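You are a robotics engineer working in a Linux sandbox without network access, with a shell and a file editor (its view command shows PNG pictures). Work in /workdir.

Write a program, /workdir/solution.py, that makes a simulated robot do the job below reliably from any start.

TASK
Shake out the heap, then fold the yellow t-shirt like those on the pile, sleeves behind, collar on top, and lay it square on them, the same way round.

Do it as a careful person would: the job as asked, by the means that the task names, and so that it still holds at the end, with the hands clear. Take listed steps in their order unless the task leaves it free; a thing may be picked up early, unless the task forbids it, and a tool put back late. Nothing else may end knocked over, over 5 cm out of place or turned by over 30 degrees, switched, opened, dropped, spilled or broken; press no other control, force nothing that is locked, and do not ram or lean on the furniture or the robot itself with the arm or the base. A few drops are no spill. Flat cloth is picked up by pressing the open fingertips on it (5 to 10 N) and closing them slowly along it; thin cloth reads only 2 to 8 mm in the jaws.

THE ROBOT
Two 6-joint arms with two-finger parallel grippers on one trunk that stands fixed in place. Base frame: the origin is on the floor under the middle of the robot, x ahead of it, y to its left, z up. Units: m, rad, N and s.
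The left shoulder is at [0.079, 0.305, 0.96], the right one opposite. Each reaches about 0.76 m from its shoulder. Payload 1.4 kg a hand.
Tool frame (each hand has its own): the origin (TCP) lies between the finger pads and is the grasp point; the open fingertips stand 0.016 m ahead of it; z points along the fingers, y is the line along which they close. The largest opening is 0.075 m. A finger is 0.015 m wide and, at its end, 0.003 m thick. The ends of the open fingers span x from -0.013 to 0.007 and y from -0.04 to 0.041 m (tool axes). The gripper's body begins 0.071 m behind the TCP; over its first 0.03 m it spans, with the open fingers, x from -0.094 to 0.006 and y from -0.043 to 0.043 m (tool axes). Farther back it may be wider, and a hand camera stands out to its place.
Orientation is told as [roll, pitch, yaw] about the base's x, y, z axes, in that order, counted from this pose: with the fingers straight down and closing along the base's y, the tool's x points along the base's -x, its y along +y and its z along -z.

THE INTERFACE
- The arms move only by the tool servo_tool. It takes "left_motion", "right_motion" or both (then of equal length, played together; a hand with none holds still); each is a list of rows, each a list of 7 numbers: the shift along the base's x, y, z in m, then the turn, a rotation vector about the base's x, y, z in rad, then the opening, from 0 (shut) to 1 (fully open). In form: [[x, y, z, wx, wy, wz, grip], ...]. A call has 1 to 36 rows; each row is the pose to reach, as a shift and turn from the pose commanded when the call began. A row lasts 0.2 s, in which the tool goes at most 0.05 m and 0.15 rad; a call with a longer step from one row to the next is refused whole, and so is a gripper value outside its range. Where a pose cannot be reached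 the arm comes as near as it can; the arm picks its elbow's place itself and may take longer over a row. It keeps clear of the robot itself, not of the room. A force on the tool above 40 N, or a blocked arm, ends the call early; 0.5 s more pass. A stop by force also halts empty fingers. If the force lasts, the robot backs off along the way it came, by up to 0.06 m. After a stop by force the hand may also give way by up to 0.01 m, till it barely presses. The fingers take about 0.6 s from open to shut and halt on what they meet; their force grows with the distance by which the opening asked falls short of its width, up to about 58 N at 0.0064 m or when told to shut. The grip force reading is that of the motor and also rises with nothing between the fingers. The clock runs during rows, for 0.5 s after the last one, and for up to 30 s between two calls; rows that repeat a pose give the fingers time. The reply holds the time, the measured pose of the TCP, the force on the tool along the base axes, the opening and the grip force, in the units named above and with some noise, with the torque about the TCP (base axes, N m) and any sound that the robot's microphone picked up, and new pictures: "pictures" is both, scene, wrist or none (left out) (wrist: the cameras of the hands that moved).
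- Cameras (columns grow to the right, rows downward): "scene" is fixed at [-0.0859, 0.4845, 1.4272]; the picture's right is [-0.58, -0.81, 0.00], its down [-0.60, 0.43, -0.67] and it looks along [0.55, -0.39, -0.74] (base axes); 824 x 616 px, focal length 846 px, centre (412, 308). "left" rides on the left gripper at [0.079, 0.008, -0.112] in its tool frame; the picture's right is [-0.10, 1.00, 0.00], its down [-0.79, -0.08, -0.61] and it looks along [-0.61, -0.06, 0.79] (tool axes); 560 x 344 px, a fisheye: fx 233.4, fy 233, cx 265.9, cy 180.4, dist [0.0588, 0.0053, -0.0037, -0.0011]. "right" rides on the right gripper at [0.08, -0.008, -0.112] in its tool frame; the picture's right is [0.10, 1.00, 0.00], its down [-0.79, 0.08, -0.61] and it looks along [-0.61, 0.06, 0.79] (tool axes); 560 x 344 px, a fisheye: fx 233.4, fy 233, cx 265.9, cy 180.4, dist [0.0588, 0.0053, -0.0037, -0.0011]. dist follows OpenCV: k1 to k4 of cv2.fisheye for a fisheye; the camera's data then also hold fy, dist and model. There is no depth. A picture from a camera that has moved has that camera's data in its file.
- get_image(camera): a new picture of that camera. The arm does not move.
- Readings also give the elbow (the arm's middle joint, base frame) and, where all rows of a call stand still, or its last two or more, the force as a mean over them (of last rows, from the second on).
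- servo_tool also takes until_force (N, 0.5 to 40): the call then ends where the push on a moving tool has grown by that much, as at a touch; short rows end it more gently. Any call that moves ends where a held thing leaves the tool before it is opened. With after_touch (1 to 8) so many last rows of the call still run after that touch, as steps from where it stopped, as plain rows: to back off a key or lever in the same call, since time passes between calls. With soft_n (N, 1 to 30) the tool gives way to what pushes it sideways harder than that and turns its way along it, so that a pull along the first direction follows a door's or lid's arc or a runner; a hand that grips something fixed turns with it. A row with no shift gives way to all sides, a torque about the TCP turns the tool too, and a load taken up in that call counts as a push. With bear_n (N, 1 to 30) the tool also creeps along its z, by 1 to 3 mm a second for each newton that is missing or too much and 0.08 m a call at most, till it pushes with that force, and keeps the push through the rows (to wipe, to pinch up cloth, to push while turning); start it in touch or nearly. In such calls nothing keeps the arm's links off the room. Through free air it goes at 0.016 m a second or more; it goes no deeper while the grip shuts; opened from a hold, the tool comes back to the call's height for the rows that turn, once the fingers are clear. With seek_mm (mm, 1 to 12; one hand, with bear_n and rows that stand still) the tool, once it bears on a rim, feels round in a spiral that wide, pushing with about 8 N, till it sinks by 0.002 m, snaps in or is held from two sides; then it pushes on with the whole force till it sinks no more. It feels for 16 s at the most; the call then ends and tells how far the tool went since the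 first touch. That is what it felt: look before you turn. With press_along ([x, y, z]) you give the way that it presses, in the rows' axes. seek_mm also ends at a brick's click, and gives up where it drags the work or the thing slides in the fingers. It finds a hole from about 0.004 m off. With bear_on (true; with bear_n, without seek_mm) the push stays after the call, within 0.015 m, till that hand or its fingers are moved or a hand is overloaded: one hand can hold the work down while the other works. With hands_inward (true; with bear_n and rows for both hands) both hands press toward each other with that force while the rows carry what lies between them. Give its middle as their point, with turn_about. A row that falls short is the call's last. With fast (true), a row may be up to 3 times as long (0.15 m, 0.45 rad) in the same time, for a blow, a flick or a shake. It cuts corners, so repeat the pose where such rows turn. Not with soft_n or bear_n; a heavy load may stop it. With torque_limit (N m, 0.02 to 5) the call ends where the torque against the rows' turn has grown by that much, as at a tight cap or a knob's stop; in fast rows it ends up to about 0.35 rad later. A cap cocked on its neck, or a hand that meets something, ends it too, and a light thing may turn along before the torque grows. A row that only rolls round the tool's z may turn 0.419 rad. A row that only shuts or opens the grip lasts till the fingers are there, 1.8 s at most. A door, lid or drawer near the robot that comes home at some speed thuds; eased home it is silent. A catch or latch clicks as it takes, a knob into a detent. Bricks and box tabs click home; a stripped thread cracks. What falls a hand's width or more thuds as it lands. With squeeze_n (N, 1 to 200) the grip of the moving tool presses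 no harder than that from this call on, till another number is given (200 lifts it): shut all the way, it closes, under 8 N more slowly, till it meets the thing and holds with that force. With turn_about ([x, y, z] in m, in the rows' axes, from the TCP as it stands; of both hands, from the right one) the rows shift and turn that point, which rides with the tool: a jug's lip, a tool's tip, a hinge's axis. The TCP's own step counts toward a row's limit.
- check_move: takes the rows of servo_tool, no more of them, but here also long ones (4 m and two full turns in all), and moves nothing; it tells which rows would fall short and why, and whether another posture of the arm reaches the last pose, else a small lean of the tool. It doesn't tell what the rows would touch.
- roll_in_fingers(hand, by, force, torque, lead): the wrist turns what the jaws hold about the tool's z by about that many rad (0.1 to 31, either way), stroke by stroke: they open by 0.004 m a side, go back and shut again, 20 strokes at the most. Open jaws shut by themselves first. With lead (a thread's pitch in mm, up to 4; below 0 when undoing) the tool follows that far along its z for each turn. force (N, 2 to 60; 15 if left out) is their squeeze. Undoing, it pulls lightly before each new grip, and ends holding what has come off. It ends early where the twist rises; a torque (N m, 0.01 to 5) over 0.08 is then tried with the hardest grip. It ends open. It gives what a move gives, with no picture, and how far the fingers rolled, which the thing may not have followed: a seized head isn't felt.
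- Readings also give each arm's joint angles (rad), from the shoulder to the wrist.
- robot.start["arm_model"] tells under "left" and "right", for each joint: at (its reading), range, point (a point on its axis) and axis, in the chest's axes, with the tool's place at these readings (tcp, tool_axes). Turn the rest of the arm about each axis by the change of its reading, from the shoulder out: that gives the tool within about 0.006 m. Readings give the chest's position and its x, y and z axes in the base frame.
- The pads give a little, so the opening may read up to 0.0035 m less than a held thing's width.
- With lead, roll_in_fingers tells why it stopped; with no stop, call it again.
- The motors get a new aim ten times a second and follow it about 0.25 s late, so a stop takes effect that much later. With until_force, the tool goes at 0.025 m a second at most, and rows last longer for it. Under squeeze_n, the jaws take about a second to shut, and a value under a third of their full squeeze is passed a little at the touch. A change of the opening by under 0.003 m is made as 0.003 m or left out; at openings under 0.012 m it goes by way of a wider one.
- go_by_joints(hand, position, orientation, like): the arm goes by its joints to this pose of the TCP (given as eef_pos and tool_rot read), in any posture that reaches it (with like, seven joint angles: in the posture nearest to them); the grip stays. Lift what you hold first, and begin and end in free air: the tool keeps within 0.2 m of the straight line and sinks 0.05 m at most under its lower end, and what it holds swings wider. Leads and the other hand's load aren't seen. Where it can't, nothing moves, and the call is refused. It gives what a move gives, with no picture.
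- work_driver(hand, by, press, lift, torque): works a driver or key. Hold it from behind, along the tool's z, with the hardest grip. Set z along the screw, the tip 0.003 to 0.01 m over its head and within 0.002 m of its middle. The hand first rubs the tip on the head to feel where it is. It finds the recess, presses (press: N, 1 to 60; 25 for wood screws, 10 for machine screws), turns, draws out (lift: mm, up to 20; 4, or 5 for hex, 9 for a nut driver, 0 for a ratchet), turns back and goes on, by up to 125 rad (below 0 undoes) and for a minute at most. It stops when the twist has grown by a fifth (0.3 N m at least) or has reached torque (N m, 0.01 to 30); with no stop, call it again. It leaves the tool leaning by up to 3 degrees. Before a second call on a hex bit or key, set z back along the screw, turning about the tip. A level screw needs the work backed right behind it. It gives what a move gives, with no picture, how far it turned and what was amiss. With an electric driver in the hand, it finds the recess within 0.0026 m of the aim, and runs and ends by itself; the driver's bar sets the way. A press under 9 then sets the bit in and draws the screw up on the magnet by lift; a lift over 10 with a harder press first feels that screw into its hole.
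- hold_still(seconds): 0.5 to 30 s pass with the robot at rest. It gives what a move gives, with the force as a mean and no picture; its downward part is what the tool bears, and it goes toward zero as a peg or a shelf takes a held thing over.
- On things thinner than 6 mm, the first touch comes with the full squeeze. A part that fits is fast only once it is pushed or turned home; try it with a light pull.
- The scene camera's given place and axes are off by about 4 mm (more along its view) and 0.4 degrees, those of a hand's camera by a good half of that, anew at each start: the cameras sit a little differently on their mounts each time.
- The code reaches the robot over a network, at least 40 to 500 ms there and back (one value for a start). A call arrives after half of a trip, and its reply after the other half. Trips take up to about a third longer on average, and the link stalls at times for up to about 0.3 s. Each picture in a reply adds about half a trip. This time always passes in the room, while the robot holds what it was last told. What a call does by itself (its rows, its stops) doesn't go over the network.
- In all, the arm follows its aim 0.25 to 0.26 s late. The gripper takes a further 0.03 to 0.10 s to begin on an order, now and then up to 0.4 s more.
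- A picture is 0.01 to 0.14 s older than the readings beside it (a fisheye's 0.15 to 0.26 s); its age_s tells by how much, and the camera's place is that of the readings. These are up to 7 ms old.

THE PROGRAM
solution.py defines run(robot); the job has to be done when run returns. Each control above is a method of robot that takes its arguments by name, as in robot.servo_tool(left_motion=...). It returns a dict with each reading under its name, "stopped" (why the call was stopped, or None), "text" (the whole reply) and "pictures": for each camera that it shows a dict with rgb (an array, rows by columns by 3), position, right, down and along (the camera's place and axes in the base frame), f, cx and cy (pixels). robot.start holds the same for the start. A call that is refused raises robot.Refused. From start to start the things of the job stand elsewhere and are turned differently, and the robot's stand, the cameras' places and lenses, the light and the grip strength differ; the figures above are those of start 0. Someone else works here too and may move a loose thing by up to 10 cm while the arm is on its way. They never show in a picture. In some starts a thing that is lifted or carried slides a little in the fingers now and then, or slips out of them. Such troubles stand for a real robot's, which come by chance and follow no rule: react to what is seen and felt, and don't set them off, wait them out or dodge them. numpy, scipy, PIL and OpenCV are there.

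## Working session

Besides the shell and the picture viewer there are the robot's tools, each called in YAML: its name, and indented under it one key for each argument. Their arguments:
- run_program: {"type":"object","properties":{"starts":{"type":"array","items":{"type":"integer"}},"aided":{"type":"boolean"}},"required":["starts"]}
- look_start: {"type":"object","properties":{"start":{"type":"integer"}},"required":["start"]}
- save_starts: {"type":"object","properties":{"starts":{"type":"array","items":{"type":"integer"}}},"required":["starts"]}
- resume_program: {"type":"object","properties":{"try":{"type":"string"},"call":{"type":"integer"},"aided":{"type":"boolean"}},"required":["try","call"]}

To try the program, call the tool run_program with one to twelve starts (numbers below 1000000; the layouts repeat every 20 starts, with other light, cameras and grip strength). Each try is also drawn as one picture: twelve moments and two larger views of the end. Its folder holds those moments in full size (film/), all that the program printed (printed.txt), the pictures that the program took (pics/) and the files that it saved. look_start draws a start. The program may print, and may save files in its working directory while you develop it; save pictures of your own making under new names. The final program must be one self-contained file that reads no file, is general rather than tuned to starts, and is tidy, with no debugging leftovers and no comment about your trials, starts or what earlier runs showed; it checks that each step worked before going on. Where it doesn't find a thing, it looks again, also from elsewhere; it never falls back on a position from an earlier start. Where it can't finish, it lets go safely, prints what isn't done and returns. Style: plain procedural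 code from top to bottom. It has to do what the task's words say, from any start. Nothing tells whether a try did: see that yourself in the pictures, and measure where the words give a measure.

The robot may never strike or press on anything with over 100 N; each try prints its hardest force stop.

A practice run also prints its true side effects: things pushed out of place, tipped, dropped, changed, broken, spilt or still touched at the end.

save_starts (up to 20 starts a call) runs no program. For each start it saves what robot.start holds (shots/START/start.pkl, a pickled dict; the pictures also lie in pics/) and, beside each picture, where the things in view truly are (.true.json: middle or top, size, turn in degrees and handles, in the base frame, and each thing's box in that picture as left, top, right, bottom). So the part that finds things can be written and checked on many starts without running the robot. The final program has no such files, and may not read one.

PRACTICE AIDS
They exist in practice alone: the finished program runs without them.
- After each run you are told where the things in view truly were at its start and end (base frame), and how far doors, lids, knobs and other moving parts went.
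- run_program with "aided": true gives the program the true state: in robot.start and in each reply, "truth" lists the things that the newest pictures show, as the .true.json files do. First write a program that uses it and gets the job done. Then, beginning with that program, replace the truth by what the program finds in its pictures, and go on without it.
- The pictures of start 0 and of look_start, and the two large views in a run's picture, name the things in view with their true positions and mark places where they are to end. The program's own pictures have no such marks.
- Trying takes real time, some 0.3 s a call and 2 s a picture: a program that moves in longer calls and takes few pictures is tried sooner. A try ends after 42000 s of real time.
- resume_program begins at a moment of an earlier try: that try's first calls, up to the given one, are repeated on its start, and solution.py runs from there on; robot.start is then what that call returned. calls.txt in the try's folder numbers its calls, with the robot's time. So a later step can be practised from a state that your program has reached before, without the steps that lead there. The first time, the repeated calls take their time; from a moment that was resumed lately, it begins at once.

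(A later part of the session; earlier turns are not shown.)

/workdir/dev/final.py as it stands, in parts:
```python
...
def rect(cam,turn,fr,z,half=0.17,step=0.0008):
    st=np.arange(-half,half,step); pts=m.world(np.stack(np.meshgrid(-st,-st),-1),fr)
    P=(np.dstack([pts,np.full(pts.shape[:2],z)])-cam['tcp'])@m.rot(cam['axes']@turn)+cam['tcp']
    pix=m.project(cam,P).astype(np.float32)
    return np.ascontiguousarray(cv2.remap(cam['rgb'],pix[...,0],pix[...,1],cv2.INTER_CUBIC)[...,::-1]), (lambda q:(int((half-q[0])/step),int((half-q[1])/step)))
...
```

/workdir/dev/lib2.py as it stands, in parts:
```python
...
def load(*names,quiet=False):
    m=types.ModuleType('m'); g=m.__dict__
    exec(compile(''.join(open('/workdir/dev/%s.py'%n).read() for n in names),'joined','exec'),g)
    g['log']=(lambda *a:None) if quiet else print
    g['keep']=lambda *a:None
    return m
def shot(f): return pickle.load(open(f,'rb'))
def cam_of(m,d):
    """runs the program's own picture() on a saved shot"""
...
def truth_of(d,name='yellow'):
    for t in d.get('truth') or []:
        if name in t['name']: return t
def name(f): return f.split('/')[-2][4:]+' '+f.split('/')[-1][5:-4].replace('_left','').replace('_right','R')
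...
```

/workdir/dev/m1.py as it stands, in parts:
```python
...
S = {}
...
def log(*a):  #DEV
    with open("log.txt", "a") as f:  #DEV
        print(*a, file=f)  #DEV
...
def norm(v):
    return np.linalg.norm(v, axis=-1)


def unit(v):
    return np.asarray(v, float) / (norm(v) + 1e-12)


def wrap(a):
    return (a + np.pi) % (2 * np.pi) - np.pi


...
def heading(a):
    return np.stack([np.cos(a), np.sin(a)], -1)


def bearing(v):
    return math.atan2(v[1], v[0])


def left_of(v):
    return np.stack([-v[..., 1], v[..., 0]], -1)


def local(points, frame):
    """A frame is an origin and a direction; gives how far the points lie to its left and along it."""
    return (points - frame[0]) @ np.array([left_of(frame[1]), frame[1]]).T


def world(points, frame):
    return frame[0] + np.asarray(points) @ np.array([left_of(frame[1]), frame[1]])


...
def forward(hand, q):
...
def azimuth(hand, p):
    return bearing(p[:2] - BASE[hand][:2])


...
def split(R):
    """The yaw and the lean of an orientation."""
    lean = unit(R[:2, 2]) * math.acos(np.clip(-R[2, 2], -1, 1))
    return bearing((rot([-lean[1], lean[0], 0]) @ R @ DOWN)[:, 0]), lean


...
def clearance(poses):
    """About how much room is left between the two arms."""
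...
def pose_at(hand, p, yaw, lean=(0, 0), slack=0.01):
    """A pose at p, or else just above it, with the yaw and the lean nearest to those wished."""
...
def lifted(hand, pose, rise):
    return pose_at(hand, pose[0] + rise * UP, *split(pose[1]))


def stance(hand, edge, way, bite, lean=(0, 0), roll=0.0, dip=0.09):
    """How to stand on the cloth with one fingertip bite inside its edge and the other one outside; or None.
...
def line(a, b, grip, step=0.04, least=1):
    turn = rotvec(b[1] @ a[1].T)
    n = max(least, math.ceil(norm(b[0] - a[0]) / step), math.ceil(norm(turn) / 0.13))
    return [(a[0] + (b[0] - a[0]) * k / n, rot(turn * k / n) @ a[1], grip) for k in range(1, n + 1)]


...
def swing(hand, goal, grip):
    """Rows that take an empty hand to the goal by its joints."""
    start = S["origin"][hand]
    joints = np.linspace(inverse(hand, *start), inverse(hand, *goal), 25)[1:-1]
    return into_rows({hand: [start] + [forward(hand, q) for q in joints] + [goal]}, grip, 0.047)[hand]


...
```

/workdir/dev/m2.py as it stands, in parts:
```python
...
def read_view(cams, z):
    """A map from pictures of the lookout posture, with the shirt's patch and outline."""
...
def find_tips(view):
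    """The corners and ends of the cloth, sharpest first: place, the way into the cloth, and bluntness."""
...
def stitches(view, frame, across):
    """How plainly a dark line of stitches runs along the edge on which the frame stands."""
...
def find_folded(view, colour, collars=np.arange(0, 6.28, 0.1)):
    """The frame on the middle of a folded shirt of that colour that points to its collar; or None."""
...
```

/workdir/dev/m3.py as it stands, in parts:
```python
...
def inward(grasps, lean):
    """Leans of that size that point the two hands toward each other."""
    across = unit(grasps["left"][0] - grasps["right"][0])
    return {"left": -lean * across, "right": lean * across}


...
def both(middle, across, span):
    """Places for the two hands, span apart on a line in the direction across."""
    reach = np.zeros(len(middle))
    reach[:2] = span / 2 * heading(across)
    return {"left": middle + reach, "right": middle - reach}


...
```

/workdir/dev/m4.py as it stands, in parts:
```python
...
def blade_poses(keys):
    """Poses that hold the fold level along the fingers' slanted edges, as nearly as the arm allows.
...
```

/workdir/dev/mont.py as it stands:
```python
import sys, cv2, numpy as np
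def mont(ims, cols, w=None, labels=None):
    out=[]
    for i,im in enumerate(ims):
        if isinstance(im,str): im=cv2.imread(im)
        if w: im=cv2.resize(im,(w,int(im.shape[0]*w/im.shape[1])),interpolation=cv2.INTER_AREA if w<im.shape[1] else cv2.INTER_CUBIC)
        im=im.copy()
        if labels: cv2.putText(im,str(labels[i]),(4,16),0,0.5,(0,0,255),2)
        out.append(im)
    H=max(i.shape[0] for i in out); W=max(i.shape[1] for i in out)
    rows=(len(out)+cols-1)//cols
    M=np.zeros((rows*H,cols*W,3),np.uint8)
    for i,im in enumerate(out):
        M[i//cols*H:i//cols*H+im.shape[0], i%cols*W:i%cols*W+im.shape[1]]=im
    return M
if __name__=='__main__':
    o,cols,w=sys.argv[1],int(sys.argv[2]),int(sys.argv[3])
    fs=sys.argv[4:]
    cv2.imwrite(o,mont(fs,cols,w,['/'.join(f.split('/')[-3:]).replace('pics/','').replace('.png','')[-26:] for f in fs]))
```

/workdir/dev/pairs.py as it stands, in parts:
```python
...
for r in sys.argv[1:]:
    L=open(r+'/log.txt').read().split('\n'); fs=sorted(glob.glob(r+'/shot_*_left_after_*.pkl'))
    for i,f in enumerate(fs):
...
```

```bash
cd /workdir && cat > /tmp/t27.py <<'EOF'
import sys,re,itertools; sys.path.insert(0,'/workdir/dev')
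from lib2 import *
m=load('m1','m2',quiet=True); out=[]
fs=sorted(glob.glob('runs/028_start*/shot_*_left_after_*.pkl')+glob.glob('runs/042_start*/shot_*_left_after_*.pkl'))
for f in fs:
    d=shot(f); tr=truth_of(d)
    if not tr or d['tag']=='after_None': continue
    v=m.read_view([cam_of(m,d)],0.744 if 'hem' in d['tag'] else 0.748); patch=v['patch']
    if patch.sum()<1000: continue
    tips=m.find_tips(v); C=np.array(tr['own_corners'])[:2,:2]; sh=m.share
    for (right,_,br),(left,_,bl) in itertools.permutations(tips,2):
        half=m.norm(left-right)/2
        if not 0.115<half<0.18: continue
        frame=((left+right)/2,-m.left_of(m.unit(left-right))); mid=(0.03-half,half-0.03)
        body=sh(patch,frame,mid,(0.025,0.13))-sh(patch,frame,(-half,half),(-0.06,-0.02))
        if body<0.85: continue
        straight=sh(patch,frame,mid,(0.003,0.015))-sh(patch,frame,mid,(-0.015,-0.003))
        beside=max(sh(patch,frame,(s*(half+0.025),s*(half+0.06)),(-0.03,0.12)) for s in (1,-1))
        flank=[sh(patch,frame,(s*(half-0.035),s*(half-0.015)),(0.02,0.16))-sh(patch,frame,(s*(half+0.015),s*(half+0.035)),(0.02,0.16)) for s in (1,-1)]
        deep=sh(patch,frame,mid,(0.13,0.23))
        err=min(m.norm(C-[left,right]).max(),m.norm(C-[right,left]).max())
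        out.append((name(f),err,body,straight,beside,abs(2*half-0.31),max(bl,br),m.stitches(v,frame,mid),min(flank),np.mean(flank),deep,frame))
pickle.dump(out,open('/tmp/hems.pkl','wb')); print(len(fs),len(out))
EOF
time python3 /tmp/t27.py; cat > /tmp/t28.py <<'EOF'
import pickle,numpy as np
o=pickle.load(open('/tmp/hems.pkl','rb'))
X=np.array([r[2:11] for r in o]); e=np.array([r[1] for r in o]); X[:,5]=np.minimum(X[:,5],0.05)
old=X[:,0]+0.3*X[:,1]-0.6*X[:,2]-3*X[:,3]-X[:,4]+8*X[:,5]
y=e<0.075
print(y.sum(),(~y).sum())
A=np.c_[np.ones(len(X)),(X-X.mean(0))/X.std(0)]; w=np.zeros(A.shape[1])
for _ in range(200):
    p=1/(1+np.exp(-A@w)); H=(A*(p*(1-p))[:,None]).T@A+0.5*np.eye(len(w)); w+=np.linalg.solve(H,A.T@(y-p)-0.5*w)
print(np.round(w,2),np.round(w[1:]/X.std(0),1))
s=A@w
for i in np.argsort(-s):
    if (y[i] and (s[i]<2.5 or old[i]<0.85)) or (not y[i] and (s[i]>-2.5 or old[i]>0.7)): print('%-34s %s err %.3f new %5.1f old %.2f'%(o[i][0],'HEM' if y[i] else '   ',e[i],s[i],old[i]),np.round(X[i],2))
EOF
python3 /tmp/t28.py
```

```text
260 513
111 402
[-2.16  0.42  1.05  0.03 -0.56 -0.47  1.49  1.86 -0.52 -0.52] [  9.1   4.    0.1 -24.6 -12.4  82.5   5.2  -1.9  -1.8]
start54 059_412_after_hem          HEM err 0.046 new   2.2 old 0.86 [ 1.    0.98  0.    0.02  0.29 -0.01  0.86  0.93  1.  ]
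start35 016_122_after_failed       HEM err 0.023 new   2.1 old 0.81 [ 1.    0.79  0.    0.02  0.3  -0.01  1.    1.    1.  ]
start35 018_140_after_failed       HEM err 0.024 new   2.0 old 0.81 [ 1.    0.72  0.    0.02  0.3  -0.    1.    1.    1.  ]
start45 056_375_after_pair         HEM err 0.004 new   1.9 old 0.82 [1.   0.5  0.   0.01 0.3  0.   1.   1.   1.  ]
start42 030_283_after_change       HEM err 0.014 new   1.7 old 0.87 [0.99 0.99 0.06 0.04 0.32 0.01 0.49 0.58 0.86]
start52 026_192_after_pair         HEM err 0.013 new   1.6 old 0.80 [1.   0.5  0.   0.02 0.31 0.   1.   1.   1.  ]
start44 035_242_after_change       HEM err 0.020 new   1.1 old 0.79 [0.98 0.52 0.2  0.03 0.28 0.02 0.37 0.41 0.85]
start29 041_337_after_pair         HEM err 0.016 new   0.9 old 0.72 [ 1.    0.61  0.    0.04  0.3  -0.01  0.96  0.98  1.  ]
start42 015_129_after_pair             err 0.325 new   0.9 old 0.74 [0.94 0.18 0.   0.01 0.27 0.01 1.   1.   1.  ]
start59 025_201_after_change       HEM err 0.003 new   0.9 old 0.63 [0.96 0.59 0.43 0.02 0.32 0.02 0.29 0.31 0.71]
start42 015_129_after_pair         HEM err 0.048 new   0.8 old 0.76 [ 1.    0.64  0.    0.    0.33 -0.01  0.89  0.93  0.98]
start28 011_102_after_pair         HEM err 0.012 new   0.4 old 0.95 [0.88 0.83 0.   0.03 0.32 0.03 0.06 0.51 0.67]
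start35 029_233_after_pair         HEM err 0.025 new   0.4 old 0.76 [0.98 0.18 0.   0.01 0.34 0.01 0.85 0.87 0.95]
start25 009_079_after_tip              err 0.274 new   0.3 old 0.48 [ 0.96  0.89  0.5   0.02  0.3  -0.01  0.32  0.34  0.61]
start25 009_079_after_tip          HEM err 0.018 new   0.3 old 0.97 [0.88 0.24 0.   0.02 0.32 0.05 0.07 0.39 0.61]
start42 016_137_after_failed       HEM err 0.049 new   0.3 old 0.75 [ 1.    0.51  0.    0.    0.33 -0.01  0.81  0.87  0.97]
start49 027_172_after_change       HEM err 0.007 new   0.3 old 0.77 [1.   0.48 0.   0.03 0.33 0.   0.65 0.71 0.89]
start52 017_126_after_pair         HEM err 0.006 new   0.2 old 0.69 [ 1.    0.35  0.    0.01  0.34 -0.01  1.    1.    1.  ]
start54 055_381_after_pair         HEM err 0.049 new   0.2 old 0.92 [0.87 0.19 0.   0.03 0.33 0.05 0.16 0.49 0.6 ]
start42 016_137_after_failed           err 0.322 new   0.1 old 0.67 [ 0.93  0.15  0.    0.01  0.27 -0.    1.    1.    1.  ]
start52 052_402_after_change       HEM err 0.019 new   0.1 old 0.68 [ 0.98  0.72  0.18  0.01  0.36 -0.    0.42  0.46  0.78]
start52 053_411_after_failed       HEM err 0.019 new   0.0 old 0.70 [0.97 0.65 0.18 0.01 0.36 0.   0.39 0.45 0.78]
start35 025_202_after_pair         HEM err 0.004 new  -0.0 old 0.59 [0.89 0.63 0.37 0.02 0.31 0.02 0.13 0.14 0.6 ]
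start28 011_102_after_pair             err 0.341 new  -0.0 old 0.74 [ 1.    0.61  0.01  0.03  0.32 -0.    0.61  0.8   0.79]
start54 019_127_after_hem              err 0.255 new  -0.3 old 0.53 [ 1.    0.39  0.74  0.06  0.36  0.05 -0.01  0.31  1.  ]
start62 020_131_after_hem              err 0.358 new  -0.4 old 0.62 [ 1.    0.37  0.    0.05  0.33 -0.    0.94  0.97  1.  ]
start35 029_233_after_pair             err 0.386 new  -0.4 old 0.78 [0.95 0.57 0.   0.04 0.24 0.   0.44 0.72 0.91]
start43 022_143_after_hem              err 0.349 new  -0.5 old 0.78 [1.   0.77 0.11 0.04 0.35 0.01 0.3  0.65 1.  ]
start33 027_195_after_pair         HEM err 0.039 new  -0.6 old 0.80 [1.   0.34 0.31 0.03 0.42 0.05 0.06 0.53 1.  ]
start29 041_337_after_pair             err 0.462 new  -0.7 old 0.54 [0.99 0.8  0.57 0.08 0.37 0.03 0.04 0.37 1.  ]
start52 034_262_after_tip              err 0.273 new  -0.7 old 0.47 [ 1.    0.54  0.42  0.02  0.35 -0.    0.2   0.23  0.38]
start43 030_216_after_hem          HEM err 0.019 new  -0.7 old 0.64 [0.94 0.   0.   0.01 0.29 0.   0.92 0.96 1.  ]
start29 020_165_after_tip              err 0.235 new  -0.8 old 0.30 [ 0.86  0.52  0.58  0.    0.33 -0.    0.24  0.29  0.1 ]
start59 008_067_after_tip              err 0.217 new  -0.9 old 0.42 [ 0.85  0.92  0.4   0.01  0.37 -0.01  0.07  0.18  0.01]
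start41 022_175_after_pair             err 0.319 new  -0.9 old 0.81 [0.97 0.38 0.   0.01 0.27 0.   0.3  0.63 0.83]
start50 019_147_after_pair             err 0.302 new  -0.9 old 0.63 [ 0.99  0.48  0.    0.04  0.36 -0.    0.76  0.78  1.  ]
start44 013_085_after_pair             err 0.297 new  -0.9 old 0.68 [0.91 0.28 0.04 0.03 0.33 0.02 0.42 0.43 0.79]
start42 030_283_after_change           err 0.346 new  -0.9 old 0.67 [ 1.    0.67  0.    0.04  0.33 -0.01  0.61  0.8   0.92]
start38 029_212_after_pair             err 0.423 new  -1.0 old 0.65 [ 0.96  0.58  0.    0.03  0.34 -0.01  0.54  0.65  0.73]
start50 007_059_after_tip              err 0.345 new  -1.0 old 0.49 [ 0.94  0.52  0.29  0.04  0.32 -0.    0.28  0.32  0.5 ]
start49 032_205_after_hem              err 0.333 new  -1.0 old 0.68 [ 1.    0.5   0.01  0.02  0.35 -0.01  0.6   0.65  1.  ]
start55 021_154_after_pair             err 0.304 new  -1.1 old 0.64 [ 0.98  0.29  0.    0.03  0.29 -0.    0.64  0.69  0.89]
start45 008_061_after_tip              err 0.204 new  -1.1 old 0.33 [ 0.87  0.86  0.58  0.01  0.41 -0.    0.06  0.19  0.12]
start59 013_100_after_pair             err 0.431 new  -1.2 old 0.43 [0.89 0.56 0.54 0.04 0.37 0.02 0.04 0.16 0.58]
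start25 014_114_after_hem          HEM err 0.006 new  -1.2 old 0.65 [ 0.99  0.82  0.    0.03  0.31 -0.02  0.59  0.8   1.  ]
start35 011_085_after_pair             err 0.236 new  -1.3 old 0.21 [ 0.87  0.76  0.77  0.01  0.29 -0.01  0.07  0.1   0.44]
start35 025_202_after_pair             err 0.337 new  -1.3 old 0.49 [ 1.    0.75  0.41  0.03  0.34 -0.01  0.16  0.3   0.73]
start38 034_243_after_pair             err 0.107 new  -1.4 old 0.74 [0.87 0.25 0.01 0.01 0.31 0.02 0.26 0.44 0.76]
start29 016_131_after_tip              err 0.320 new  -1.5 old 0.26 [0.95 0.32 0.7  0.01 0.41 0.01 0.19 0.46 0.06]
start44 027_178_after_pair             err 0.337 new  -1.5 old 0.66 [1.   0.43 0.19 0.   0.37 0.   0.08 0.18 0.67]
start32 019_140_after_pair             err 0.327 new  -1.5 old 0.69 [ 0.97  0.29  0.    0.01  0.31 -0.    0.49  0.61  0.93]
start43 022_143_after_hem              err 0.315 new  -1.6 old 0.41 [ 1.    0.7   0.77  0.03  0.37  0.02 -0.    0.5   1.  ]
start50 007_059_after_tip              err 0.257 new  -1.7 old 0.29 [ 1.    0.51  0.64  0.05  0.32 -0.    0.19  0.27  0.74]
start44 020_131_after_tip              err 0.226 new  -1.7 old 0.45 [ 0.87  0.4   0.02  0.04  0.38 -0.    0.52  0.58  0.02]
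start35 016_122_after_failed           err 0.399 new  -1.7 old 0.69 [ 0.97  0.42  0.13  0.    0.31 -0.    0.21  0.39  0.98]
start41 018_143_after_pair         HEM err 0.072 new  -1.7 old 0.70 [0.92 0.59 0.06 0.01 0.35 0.   0.09 0.22 0.71]
start49 058_381_after_change           err 0.336 new  -1.7 old 0.57 [ 0.94  0.25  0.    0.02  0.34 -0.01  0.78  0.89  0.95]
start49 035_232_after_tip              err 0.149 new  -1.7 old 0.35 [ 1.    0.64  0.62  0.01  0.41 -0.    0.15  0.4   0.61]
start29 016_131_after_tip              err 0.270 new  -1.8 old 0.30 [ 0.96  0.62  0.69  0.05  0.41  0.02 -0.11  0.3   0.03]
start45 034_240_after_tip              err 0.240 new  -1.8 old 0.43 [ 1.    0.82  0.49  0.03  0.39 -0.01  0.06  0.32  0.57]
start25 009_079_after_tip              err 0.274 new  -1.8 old 0.38 [ 0.91  0.52  0.5   0.01  0.3  -0.01  0.1   0.18  0.55]
start62 049_355_after_pair             err 0.123 new  -1.8 old 0.65 [0.87 0.19 0.06 0.01 0.31 0.01 0.28 0.33 0.78]
start57 018_113_after_pair             err 0.318 new  -1.8 old 0.63 [ 0.93  0.18  0.02  0.    0.32 -0.    0.53  0.56  0.92]
start29 029_240_after_tip              err 0.217 new  -1.8 old 0.29 [ 0.91  0.68  0.63  0.01  0.31 -0.01 -0.    0.15  0.33]
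start45 004_032_after_tip              err 0.212 new  -1.8 old 0.31 [ 0.89  0.54  0.53  0.02  0.36 -0.    0.07  0.17  0.19]
start55 029_216_after_change           err 0.316 new  -1.8 old 0.59 [ 0.96  0.48  0.05  0.01  0.34 -0.01  0.4   0.42  0.75]
start45 046_319_after_pair         HEM err 0.022 new  -1.9 old 0.61 [ 0.94  0.32  0.    0.01  0.32 -0.01  0.49  0.75  0.55]
start55 014_103_after_tip              err 0.251 new  -1.9 old 0.26 [ 0.91  0.56  0.48  0.06  0.33 -0.    0.19  0.31  0.18]
start62 024_166_after_change           err 0.292 new  -1.9 old 0.45 [ 1.    0.32  0.    0.08  0.35 -0.01  0.97  0.99  1.  ]
start35 018_140_after_failed           err 0.400 new  -1.9 old 0.68 [0.97 0.37 0.15 0.   0.31 0.   0.17 0.37 0.98]
start55 011_077_after_pair             err 0.117 new  -2.0 old 0.60 [ 0.89  0.38  0.    0.02  0.32 -0.    0.39  0.52  0.64]
start29 009_067_after_tip              err 0.144 new  -2.0 old 0.30 [ 0.94  0.58  0.64  0.02  0.37 -0.    0.06  0.23  0.5 ]
start35 015_114_after_pair             err 0.328 new  -2.0 old 0.64 [ 0.93  0.22  0.02  0.02  0.3  -0.    0.54  0.73  1.  ]
start59 005_037_after_tip              err 0.193 new  -2.0 old 0.23 [ 0.98  0.57  0.69  0.02  0.41 -0.    0.08  0.36  0.19]
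start35 018_140_after_failed           err 0.328 new  -2.0 old 0.64 [ 0.94  0.23  0.02  0.02  0.3  -0.    0.51  0.7   1.  ]
start36 015_116_after_pair             err 0.332 new  -2.0 old 0.61 [ 0.95  0.62  0.03  0.03  0.38 -0.01  0.53  0.77  1.  ]
start55 007_053_after_tip              err 0.256 new  -2.1 old 0.36 [ 0.88  0.36  0.27  0.03  0.34 -0.    0.35  0.36  0.31]
start40 007_059_after_tip              err 0.238 new  -2.1 old 0.34 [ 0.96  0.31  0.5   0.    0.41 -0.    0.04  0.05  0.17]
start55 021_154_after_pair             err 0.318 new  -2.1 old 0.58 [ 0.93  0.26  0.09  0.01  0.34 -0.    0.34  0.41  0.7 ]
start40 016_123_after_pair             err 0.334 new  -2.1 old 0.63 [ 0.95  0.24  0.    0.02  0.29 -0.    0.45  0.56  0.91]
start44 017_104_after_failed           err 0.303 new  -2.2 old 0.62 [0.93 0.31 0.08 0.02 0.37 0.01 0.25 0.36 0.8 ]
start43 026_181_after_change       HEM err 0.042 new  -2.2 old 0.45 [ 0.97  0.45  0.28  0.03  0.3  -0.01  0.28  0.31  0.81]
start40 004_035_after_tip              err 0.268 new  -2.2 old 0.23 [ 0.99  0.4   0.57  0.02  0.41 -0.01  0.13  0.15  0.12]
start43 007_055_after_tip          HEM err 0.037 new  -2.2 old 0.33 [0.98 0.47 0.38 0.08 0.33 0.   0.25 0.52 0.33]
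start58 046_297_after_pair             err 0.328 new  -2.2 old 0.60 [0.92 0.22 0.04 0.01 0.33 0.   0.38 0.4  0.87]
start47 048_357_after_hem              err 0.346 new  -2.2 old 0.52 [ 1.    0.96  0.41  0.04  0.4  -0.    0.08  0.54  1.  ]
start35 025_202_after_pair             err 0.335 new  -2.2 old 0.50 [ 0.87  0.36  0.01  0.02  0.33 -0.01  0.57  0.67  0.59]
start35 016_122_after_failed           err 0.330 new  -2.2 old 0.62 [ 0.94  0.24  0.02  0.02  0.3  -0.    0.51  0.73  1.  ]
start43 004_029_after_tip              err 0.182 new  -2.3 old 0.30 [ 0.97  0.48  0.48  0.03  0.41 -0.    0.12  0.24  0.19]
start49 027_172_after_change           err 0.344 new  -2.3 old 0.58 [ 0.97  0.47  0.    0.04  0.35 -0.01  0.57  0.77  0.96]
start25 018_158_after_change           err 0.363 new  -2.3 old 0.53 [ 0.96  0.36  0.    0.05  0.31 -0.01  0.68  0.81  0.94]
start47 014_110_after_pair             err 0.284 new  -2.3 old 0.55 [ 0.93  0.29  0.02  0.03  0.31 -0.01  0.54  0.59  0.89]
start36 007_059_after_tip          HEM err 0.069 new  -2.3 old 0.39 [ 0.98  0.21  0.32  0.01  0.38 -0.01  0.31  0.37  0.38]
start54 019_127_after_hem              err 0.317 new  -2.3 old 0.53 [ 1.    0.63  0.41  0.01  0.34 -0.01  0.12  0.56  1.  ]
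start41 014_119_after_tip              err 0.179 new  -2.3 old 0.29 [ 0.86  0.53  0.45  0.02  0.34 -0.01  0.15  0.21  0.29]
start54 019_127_after_hem              err 0.345 new  -2.3 old 0.61 [0.99 0.59 0.17 0.03 0.41 0.01 0.23 0.51 1.  ]
start49 040_266_after_tip              err 0.245 new  -2.3 old 0.25 [1.   0.63 0.61 0.07 0.38 0.   0.1  0.17 0.61]
start29 009_067_after_tip              err 0.108 new  -2.3 old 0.34 [ 0.9   0.74  0.49  0.01  0.41 -0.01  0.07  0.18  0.5 ]
start49 014_086_after_pair             err 0.224 new  -2.3 old 0.64 [ 0.87  0.51  0.05  0.01  0.32 -0.    0.13  0.28  0.76]
start28 004_037_after_tip              err 0.298 new  -2.4 old 0.16 [ 1.    0.41  0.63  0.05  0.37 -0.01  0.18  0.23  0.19]
start35 017_131_after_failed           err 0.325 new  -2.4 old 0.60 [ 0.92  0.16  0.02  0.01  0.3  -0.    0.53  0.7   1.  ]
start28 004_037_after_tip              err 0.218 new  -2.4 old 0.28 [ 1.    0.51  0.6   0.06  0.32 -0.   -0.01  0.37  0.26]
start54 042_277_after_hem              err 0.314 new  -2.4 old 0.43 [ 1.    0.73  0.65  0.    0.37 -0.    0.    0.5   1.  ]
start59 029_239_after_hem              err 0.358 new  -2.4 old 0.61 [0.99 0.21 0.05 0.05 0.3  0.   0.42 0.68 1.  ]
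start47 044_331_after_hem              err 0.331 new  -2.4 old 0.59 [0.99 0.32 0.24 0.02 0.31 0.   0.24 0.62 1.  ]
start50 040_287_after_pair             err 0.353 new  -2.4 old 0.66 [ 0.92  0.59  0.    0.04  0.32 -0.    0.23  0.62  0.78]
start28 004_037_after_tip              err 0.338 new  -2.4 old 0.27 [ 0.99  0.28  0.54  0.    0.37 -0.01  0.08  0.14  0.14]
start28 007_069_after_tip              err 0.308 new  -2.4 old 0.37 [ 0.97  0.48  0.42  0.02  0.38 -0.01  0.02  0.3   0.1 ]
start52 043_327_after_pair             err 0.319 new  -2.4 old 0.62 [ 0.96  0.24  0.    0.01  0.32 -0.01  0.43  0.54  0.95]
start45 004_032_after_tip              err 0.280 new  -2.5 old 0.16 [ 0.95  0.55  0.51  0.06  0.38 -0.01  0.23  0.29  0.09]
start62 015_101_after_pair             err 0.317 new  -2.5 old 0.57 [ 0.91  0.2   0.08  0.    0.31 -0.    0.36  0.42  0.89]
start49 045_294_after_pair             err 0.193 new  -2.5 old 0.58 [ 0.89  0.49  0.09  0.01  0.31 -0.01  0.14  0.23  0.75]
start57 059_373_after_tip              err 0.276 new  -2.5 old 0.29 [ 0.99  0.33  0.55  0.03  0.34 -0.01  0.14  0.5   0.27]
start41 018_143_after_pair         HEM err 0.046 new  -3.1 old 0.09 [ 0.91  0.63  0.8   0.06  0.34 -0.   -0.05  0.02  0.62]
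start38 016_122_after_tip          HEM err 0.070 new  -3.5 old 0.21 [ 0.95  0.15  0.59  0.01  0.41 -0.    0.04  0.36  0.13]
start49 058_381_after_change       HEM err 0.011 new  -3.7 old 0.21 [ 0.93  0.29  0.55  0.01  0.36 -0.01  0.14  0.19  0.74]
start55 029_216_after_change       HEM err 0.033 new  -3.8 old 0.24 [ 0.93  0.31  0.38  0.04  0.28 -0.02  0.18  0.18  0.75]
start55 011_077_after_pair         HEM err 0.067 new  -4.4 old -0.05 [ 0.87  0.43  0.87  0.07  0.33 -0.   -0.11  0.12  0.4 ]
start49 032_205_after_hem          HEM err 0.040 new  -4.4 old 0.50 [ 1.    0.33  0.11  0.02  0.35 -0.01  0.2   0.6   1.  ]
start40 012_092_after_pair         HEM err 0.072 new  -6.2 old -0.28 [ 0.87  0.43  0.92  0.08  0.39 -0.01 -0.06  0.05  0.51]
real	0m33.050s
user	0m30.054s
sys	0m2.012s
```

```bash
cd /workdir && cat > /tmp/t28.py <<'EOF'
import pickle,numpy as np,collections
o=pickle.load(open('/tmp/hems.pkl','rb'))
X=np.array([r[2:11] for r in o]); e=np.array([r[1] for r in o]); y=e<0.075
near=np.array([np.linalg.norm(r[11][0]-[0.29,0.29])<0.07 and 'pair' in r[0] for r in o])
s=X[:,0]+0.3*X[:,1]+0.4*X[:,6]-2.5*X[:,3]-X[:,4]+9*np.clip(X[:,5],0,0.05)+0.1*near
best=collections.defaultdict(list)
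for i,r in enumerate(o):
    if 'change' not in r[0] and 'hem' not in r[0]: best[r[0]].append(i)
top=sorted((max(v,key=lambda i:s[i]) for v in best.values()),key=lambda i:-s[i])
print(' | '.join('%s %s %.2f'%(o[i][0][5:7]+'@'+o[i][0][12:15],'H' if y[i] else 'FALSE',s[i]) for i in top if 0.85<s[i]<1.3))
print('hem/change:',' '.join('%s%.2f'%('H' if y[i] else 'f',s[i]) for i in np.argsort(-s) if ('change' in o[i][0] or 'hem' in o[i][0]) and (s[i]>0.95 and not y[i] or y[i] and s[i]<1.2)))
EOF
python3 /tmp/t28.py
cat > /tmp/t29.py <<'EOF'
import sys,re,itertools; sys.path.insert(0,'/workdir/dev')
from lib2 import *
m=load('m1','m2','m3','m4',quiet=True); m.S['pile']=None; A=np.array
for r,t in (('045',91),('055',77),('050',115)):
    f=glob.glob('runs/042_start%s/shot_*_%03d_left_after_*.pkl'%(r[1:],t))[0]; n=int(f.split('shot_')[1][:3])
    L=open(f.split('/shot')[0]+'/log.txt').read().split('\n'); k=next(j for j,l in enumerate(L) if l.startswith('SNAP %d '%n))
    for l in L[k:k+14]:
        if l.startswith('MOVE'): break
        if l.startswith(('STATE','   peak','   room')): print(r,re.sub(r'array|np.float64','',l)[:230])
EOF
python3 /tmp/t29.py; grep -h -B3 -A3 "^MOVE pair" runs/042_start44/log.txt | grep -E "room|PINCH" | sed -E 's/array|np.float64//g' | cut -c1-170 | sed -n 5,8p
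```

```text
35@114 H 1.29 | 35@122 H 1.28 | 35@140 H 1.26 | 52@126 H 1.25 | 44@178 H 1.24 | 35@233 H 1.21 | 42@129 H 1.21 | 33@195 H 1.18 | 29@337 H 1.17 | 42@137 H 1.14 | 28@102 FALSE 1.12 | 54@381 H 1.05 | 52@411 H 0.97 | 38@212 FALSE 0.94 | 44@085 FALSE 0.91 | 35@202 H 0.89 | 45@319 H 0.88 | 38@243 FALSE 0.87 | 47@110 FALSE 0.85
hem/change: H1.13 H1.09 H1.09 f1.05 H1.05 f1.03 H1.03 H1.02 f1.01 f1.00 f1.00 H0.98 H0.85 H0.78 H0.70 H0.68
045 STATE pair hem None print 0.0
045    peak 0.30938750674121424 (([0.248, 0.248]), ([0.997, 0.074])) (([0.63 , 0.378]), ([-0.966, -0.259]))
045    room {'left': ([-0.142, -0.048]), 'right': ([0.142, 0.048])} [(0.08488472282881712), (0.03647957119275498)]
045    room {'left': ([-0.331, -0.113]), 'right': ([0.331, 0.113])} [(0.08488472282881712), (0.03647957119275498)]
045    room {'left': ([-0.521, -0.177]), 'right': ([0.521, 0.177])} [(0.08488472282881712), (0.03647957119275498)]
055 STATE pair hem None print 0.00146
055    peak 0.31396565364867757 (([0.234, 0.212]), ([0.976, 0.218])) (([0.616, 0.406]), ([-0.342, -0.94 ]))
055    room {'left': ([-0.134, -0.068]), 'right': ([0.134, 0.068])} [(0.0786271905475247), (0.040019349382974245)]
055    room {'left': ([-0.312, -0.158]), 'right': ([0.312, 0.158])} [(0.0786271905475247), (0.040019349382974245)]
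055    room {'left': ([-0.49 , -0.249]), 'right': ([0.49 , 0.249])} [(0.0786271905475247), (0.040019349382974245)]
050 STATE pair hem ((([0.558, 0.442]), ([-0.555, -0.832])), (0.3028663071389751)) print 0.0
050    peak 0.36799832236862967 (([0.264, 0.348]), ([ 0.359, -0.933])) (([0.57 , 0.042]), ([-0.694,  0.72 ]))
050    room {'left': ([ 0.106, -0.106]), 'right': ([-0.106,  0.106])} [(0.30312677095456525), (0.3065917185324189)]
   room {'left': ([-0.137, -0.061]), 'right': ([0.137, 0.061])} [(0.0995540578510884), (0.05613094397424613)]
   room {'left': ([-0.137, -0.061]), 'right': ([0.137, 0.061])} [(0.0995540578510884), (0.05613094397424613)]
PINCH left (([0.658, 0.4  ]), ([-0.953, -0.304])) (-0.13649270262978858, ([ 0.54, -0.17])) r 0.583 opening 0.046
PINCH right (([0.258, 0.222]), ([0.959, 0.284])) (1.8784677278293267, ([-0.038,  0.427])) r 0.559 opening 0.046
```

```bash
cd /workdir && cp -r dev/m?.py dev/old/ && mkdir -p dev/old/v042 && cp dev/m?.py dev/old/v042/ && cat > /tmp/t30.py <<'EOF'
import sys; sys.path.insert(0,'/workdir/dev')
from lib2 import *
m=load('m1','m2','m3','m4',quiet=True); m.S['pile']=None; A=np.array
for g,rolls in (({'left':(A([0.28,0.163]),A([0.533,0.846])),'right':(A([0.501,0.025]),A([0.533,0.846]))},None),({'left':(A([0.282,0.111]),A([0.439,0.899])),'right':(A([0.507,-0.002]),A([0.439,0.899]))},None)):
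  for lean in (0.15,0.35,0.55):
    leans=m.inward(g,lean); m.S['origin']={'left':m.forward('left',m.LOOKOUT),'right':m.pose_at('right',A([0.38,-0.23,0.98]),0.3)}
    ends=m.both(A([0.276,0.296]),1.18,0.275); turn=m.wrap(m.bearing(ends['left']-ends['right'])-m.bearing(g['left'][0]-g['right'][0]))
    rows={}
    for h in g:
        roll=(m.azimuth(h,ends[h])-m.azimuth(h,g[h][0])-turn)/2
        *pose,_,op=m.stance(h,*g[h],0.022,leans[h],roll); high=m.lifted(h,pose,0.09)
        rows[h]=m.swing(h,high,0.5)+m.line(high,m.lifted(h,pose,0.06),0.5,0.03)
    n={h:len(r) for h,r in rows.items()}
    def worst(dl,dr):
        R={h:[(*m.S['origin'][h],0)]*d+rows[h] for h,d in (('left',dl),('right',dr))}; N=max(map(len,R.values()))
        return min(m.clearance({h:r[min(i,len(r)-1)][:2] for h,r in R.items()}) for i in range(N))
    print(lean,n,'final %.3f'%m.clearance({h:r[-1][:2] for h,r in rows.items()}),[(d,round(worst(*d),3)) for d in ((0,0),(8,0),(16,0),(0,8),(0,16))])
EOF
python3 /tmp/t30.py | sed 's/np.float64//g'
```

```text
0.15 {'left': 19, 'right': 17} final 0.065 [((0, 0), (0.034)), ((8, 0), (0.01)), ((16, 0), (0.01)), ((0, 8), (0.064)), ((0, 16), (0.064))]
0.35 {'left': 19, 'right': 17} final 0.065 [((0, 0), (0.034)), ((8, 0), (0.01)), ((16, 0), (0.01)), ((0, 8), (0.064)), ((0, 16), (0.064))]
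0.55 {'left': 19, 'right': 17} final 0.065 [((0, 0), (0.034)), ((8, 0), (0.01)), ((16, 0), (0.01)), ((0, 8), (0.064)), ((0, 16), (0.064))]
0.15 {'left': 18, 'right': 17} final 0.059 [((0, 0), (0.031)), ((8, 0), (0.008)), ((16, 0), (0.008)), ((0, 8), (0.056)), ((0, 16), (0.056))]
0.35 {'left': 18, 'right': 17} final 0.059 [((0, 0), (0.031)), ((8, 0), (0.008)), ((16, 0), (0.008)), ((0, 8), (0.056)), ((0, 16), (0.056))]
0.55 {'left': 18, 'right': 16} final 0.061 [((0, 0), (0.049)), ((8, 0), (0.025)), ((16, 0), (0.025)), ((0, 8), (0.061)), ((0, 16), (0.061))]
```

```bash
cd /workdir && sed -n 1,40p /tmp/t25.py | cut -c1-200; cat > /tmp/t31.py <<'EOF'
import sys,json,math; sys.path.insert(0,'/workdir/dev')
from lib2 import *
m=load('m1','m2','m3','m4',quiet=True); A=np.array
for c,b in (((0.042,0.565),15),((0.035,0.639),27),((0.07,0.641),32),((0.011,0.572),43),((0.048,0.572),50)):
    goal=(A(c),m.heading(np.radians(b))); length=0.23; hang=0.183
    down=[[*m.world([-m.BLADE_OFFSET,length/2-part*hang*math.cos(a)],goal),m.PILE_Z+part*hang*math.sin(a),m.bearing(goal[1]),0.4] for part,a in ((1.15,1.62),(1,1.57),(0.93,1.15),(0.93,0.75),(0.97,0.4),(1,0.15))]
    keys=A(down); steps=np.vstack([np.linspace(a,b_,math.ceil(m.norm(b_[:3]-a[:3])/0.012)+1)[1:] for a,b_ in zip(keys,keys[1:])])
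    P=m.blade_poses(steps)
    print(c,b,[tuple(np.round(m.local(m.split(R)[1],(A([0,0]),goal[1])),2).tolist()) for p,R in P[::4]+P[-1:]])
EOF
python3 /tmp/t31.py
```

```text
import sys,time; sys.path.insert(0,'/workdir/dev')
from fake2 import *
m=setup(); r=begin(m,False)
v3=view_of(m,'039_start40/shot_001*flipped.pkl',0.755); f3=m.find_folded(v3,'yellow'); f3b=(np.array([0.40,0.19]),m.heading(np.pi-0.33))
v3['outline']=m.world(m.local(v3['outline'],f3),f3b)
v4=view_of(m,'039_start40/shot_003*flipped.pkl',0.755); f4=m.find_folded(v4,'yellow')
P=pickle.load(open('/tmp/piles.pkl','rb'))
for k,t in P.items():
  for off in ((0,0),(-0.045,-0.012)):
    pile=(np.array(t['centre'][:2])+off,m.heading(np.radians(t['yaw']+90))); m.S['pile']=pile; m.look(0); print('==',k,int(t['yaw']+90),off,end=' '); t0=r.r['t']
    try:
        if m.bearing(pile[1])<0.79: m.tow_on_pile(v3,f3b)
        else: m.turn_round(v3,f3b); m.look(0.6); m.lay_on_pile(v4,f4)
    except m.Trouble as e: print('TROUBLE',e,end=' ')
    print('t %.0f'%(r.r['t']-t0)); m.look(m.spin_for(pile[0]))
(0.042, 0.565) 15 [(-0.31, 0.39), (-0.37, 0.38), (-0.39, 0.38), (-0.44, 0.37), (-0.52, 0.36), (-0.57, 0.36), (-0.57, 0.36), (-0.57, 0.36)]
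(0.035, 0.639) 27 [(-0.26, 0.4), (-0.32, 0.42), (-0.34, 0.39), (-0.39, 0.38), (-0.44, 0.37), (-0.52, 0.36), (-0.57, 0.36), (-0.57, 0.36)]
(0.07, 0.641) 32 [(-0.43, 0.54), (-0.46, 0.5), (-0.45, 0.41), (-0.48, 0.37), (-0.55, 0.36), (-0.57, 0.36), (-0.57, 0.36), (-0.57, 0.36)]
(0.011, 0.572) 43 [(-0.5, 0.46), (-0.53, 0.4), (-0.54, 0.36), (-0.57, 0.36), (-0.57, 0.36), (-0.57, 0.36), (-0.57, 0.36), (-0.57, 0.36)]
(0.048, 0.572) 50 [(-0.55, 0.36), (-0.57, 0.36), (-0.57, 0.36), (-0.57, 0.36), (-0.57, 0.36), (-0.57, 0.36), (-0.57, 0.36), (-0.57, 0.36)]
```

```bash
cd /workdir && cat > /tmp/t32.py <<'EOF'
import sys; sys.path.insert(0,'/workdir/dev')
from lib2 import *
import final
m=final.m; top=[]; low=[]; names=[]
for s in (44,50,55,57,58):
    r='runs/042_start%d'%s
    dp=shot(sorted(glob.glob(r+'/shot_*_left_pile.pkl'))[-1]); cp=cam_of(m,dp); v=m.read_view([cp],m.PILE_Z-0.01); pile=m.find_folded(v,'pale')
    for d,z,L in ((dp,0.778,top),(shot(sorted(glob.glob(r+'/shot_*_flipped.pkl'))[-1]),0.788,low)):
        im,P=final.rect(cam_of(m,d),dp['eps'],pile,z,0.15,0.0009); cv2.rectangle(im,P((0.0945,0.1145)),P((-0.0945,-0.1145)),(0,0,255),1); L.append(im)
    print(s,m.local(cp['position'][:2],pile),cp['position'][2],np.round(d['eps']-dp['eps'],3),np.round(m.norm(d['pose'][0]-dp['pose'][0]),4))
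    names.append(str(s))
cv2.imwrite('view/a.png',mont(top+low,5,None,names*2))
EOF
python3 /tmp/t32.py
```

```text
44 [-0.081  0.033] 1.3443 [-0.  0.  0.] 0.0058
50 [-0.069  0.105] 1.3459 [-0. -0. -0.] 0.0415
55 [-0.152  0.014] 1.3486 [ 0. -0.  0.] 0.0629
57 [-0.117  0.072] 1.3446 [0.001 0.    0.   ] 0.0653
58 [-0.171  0.053] 1.3473 [0. 0. 0.] 0.1003
```

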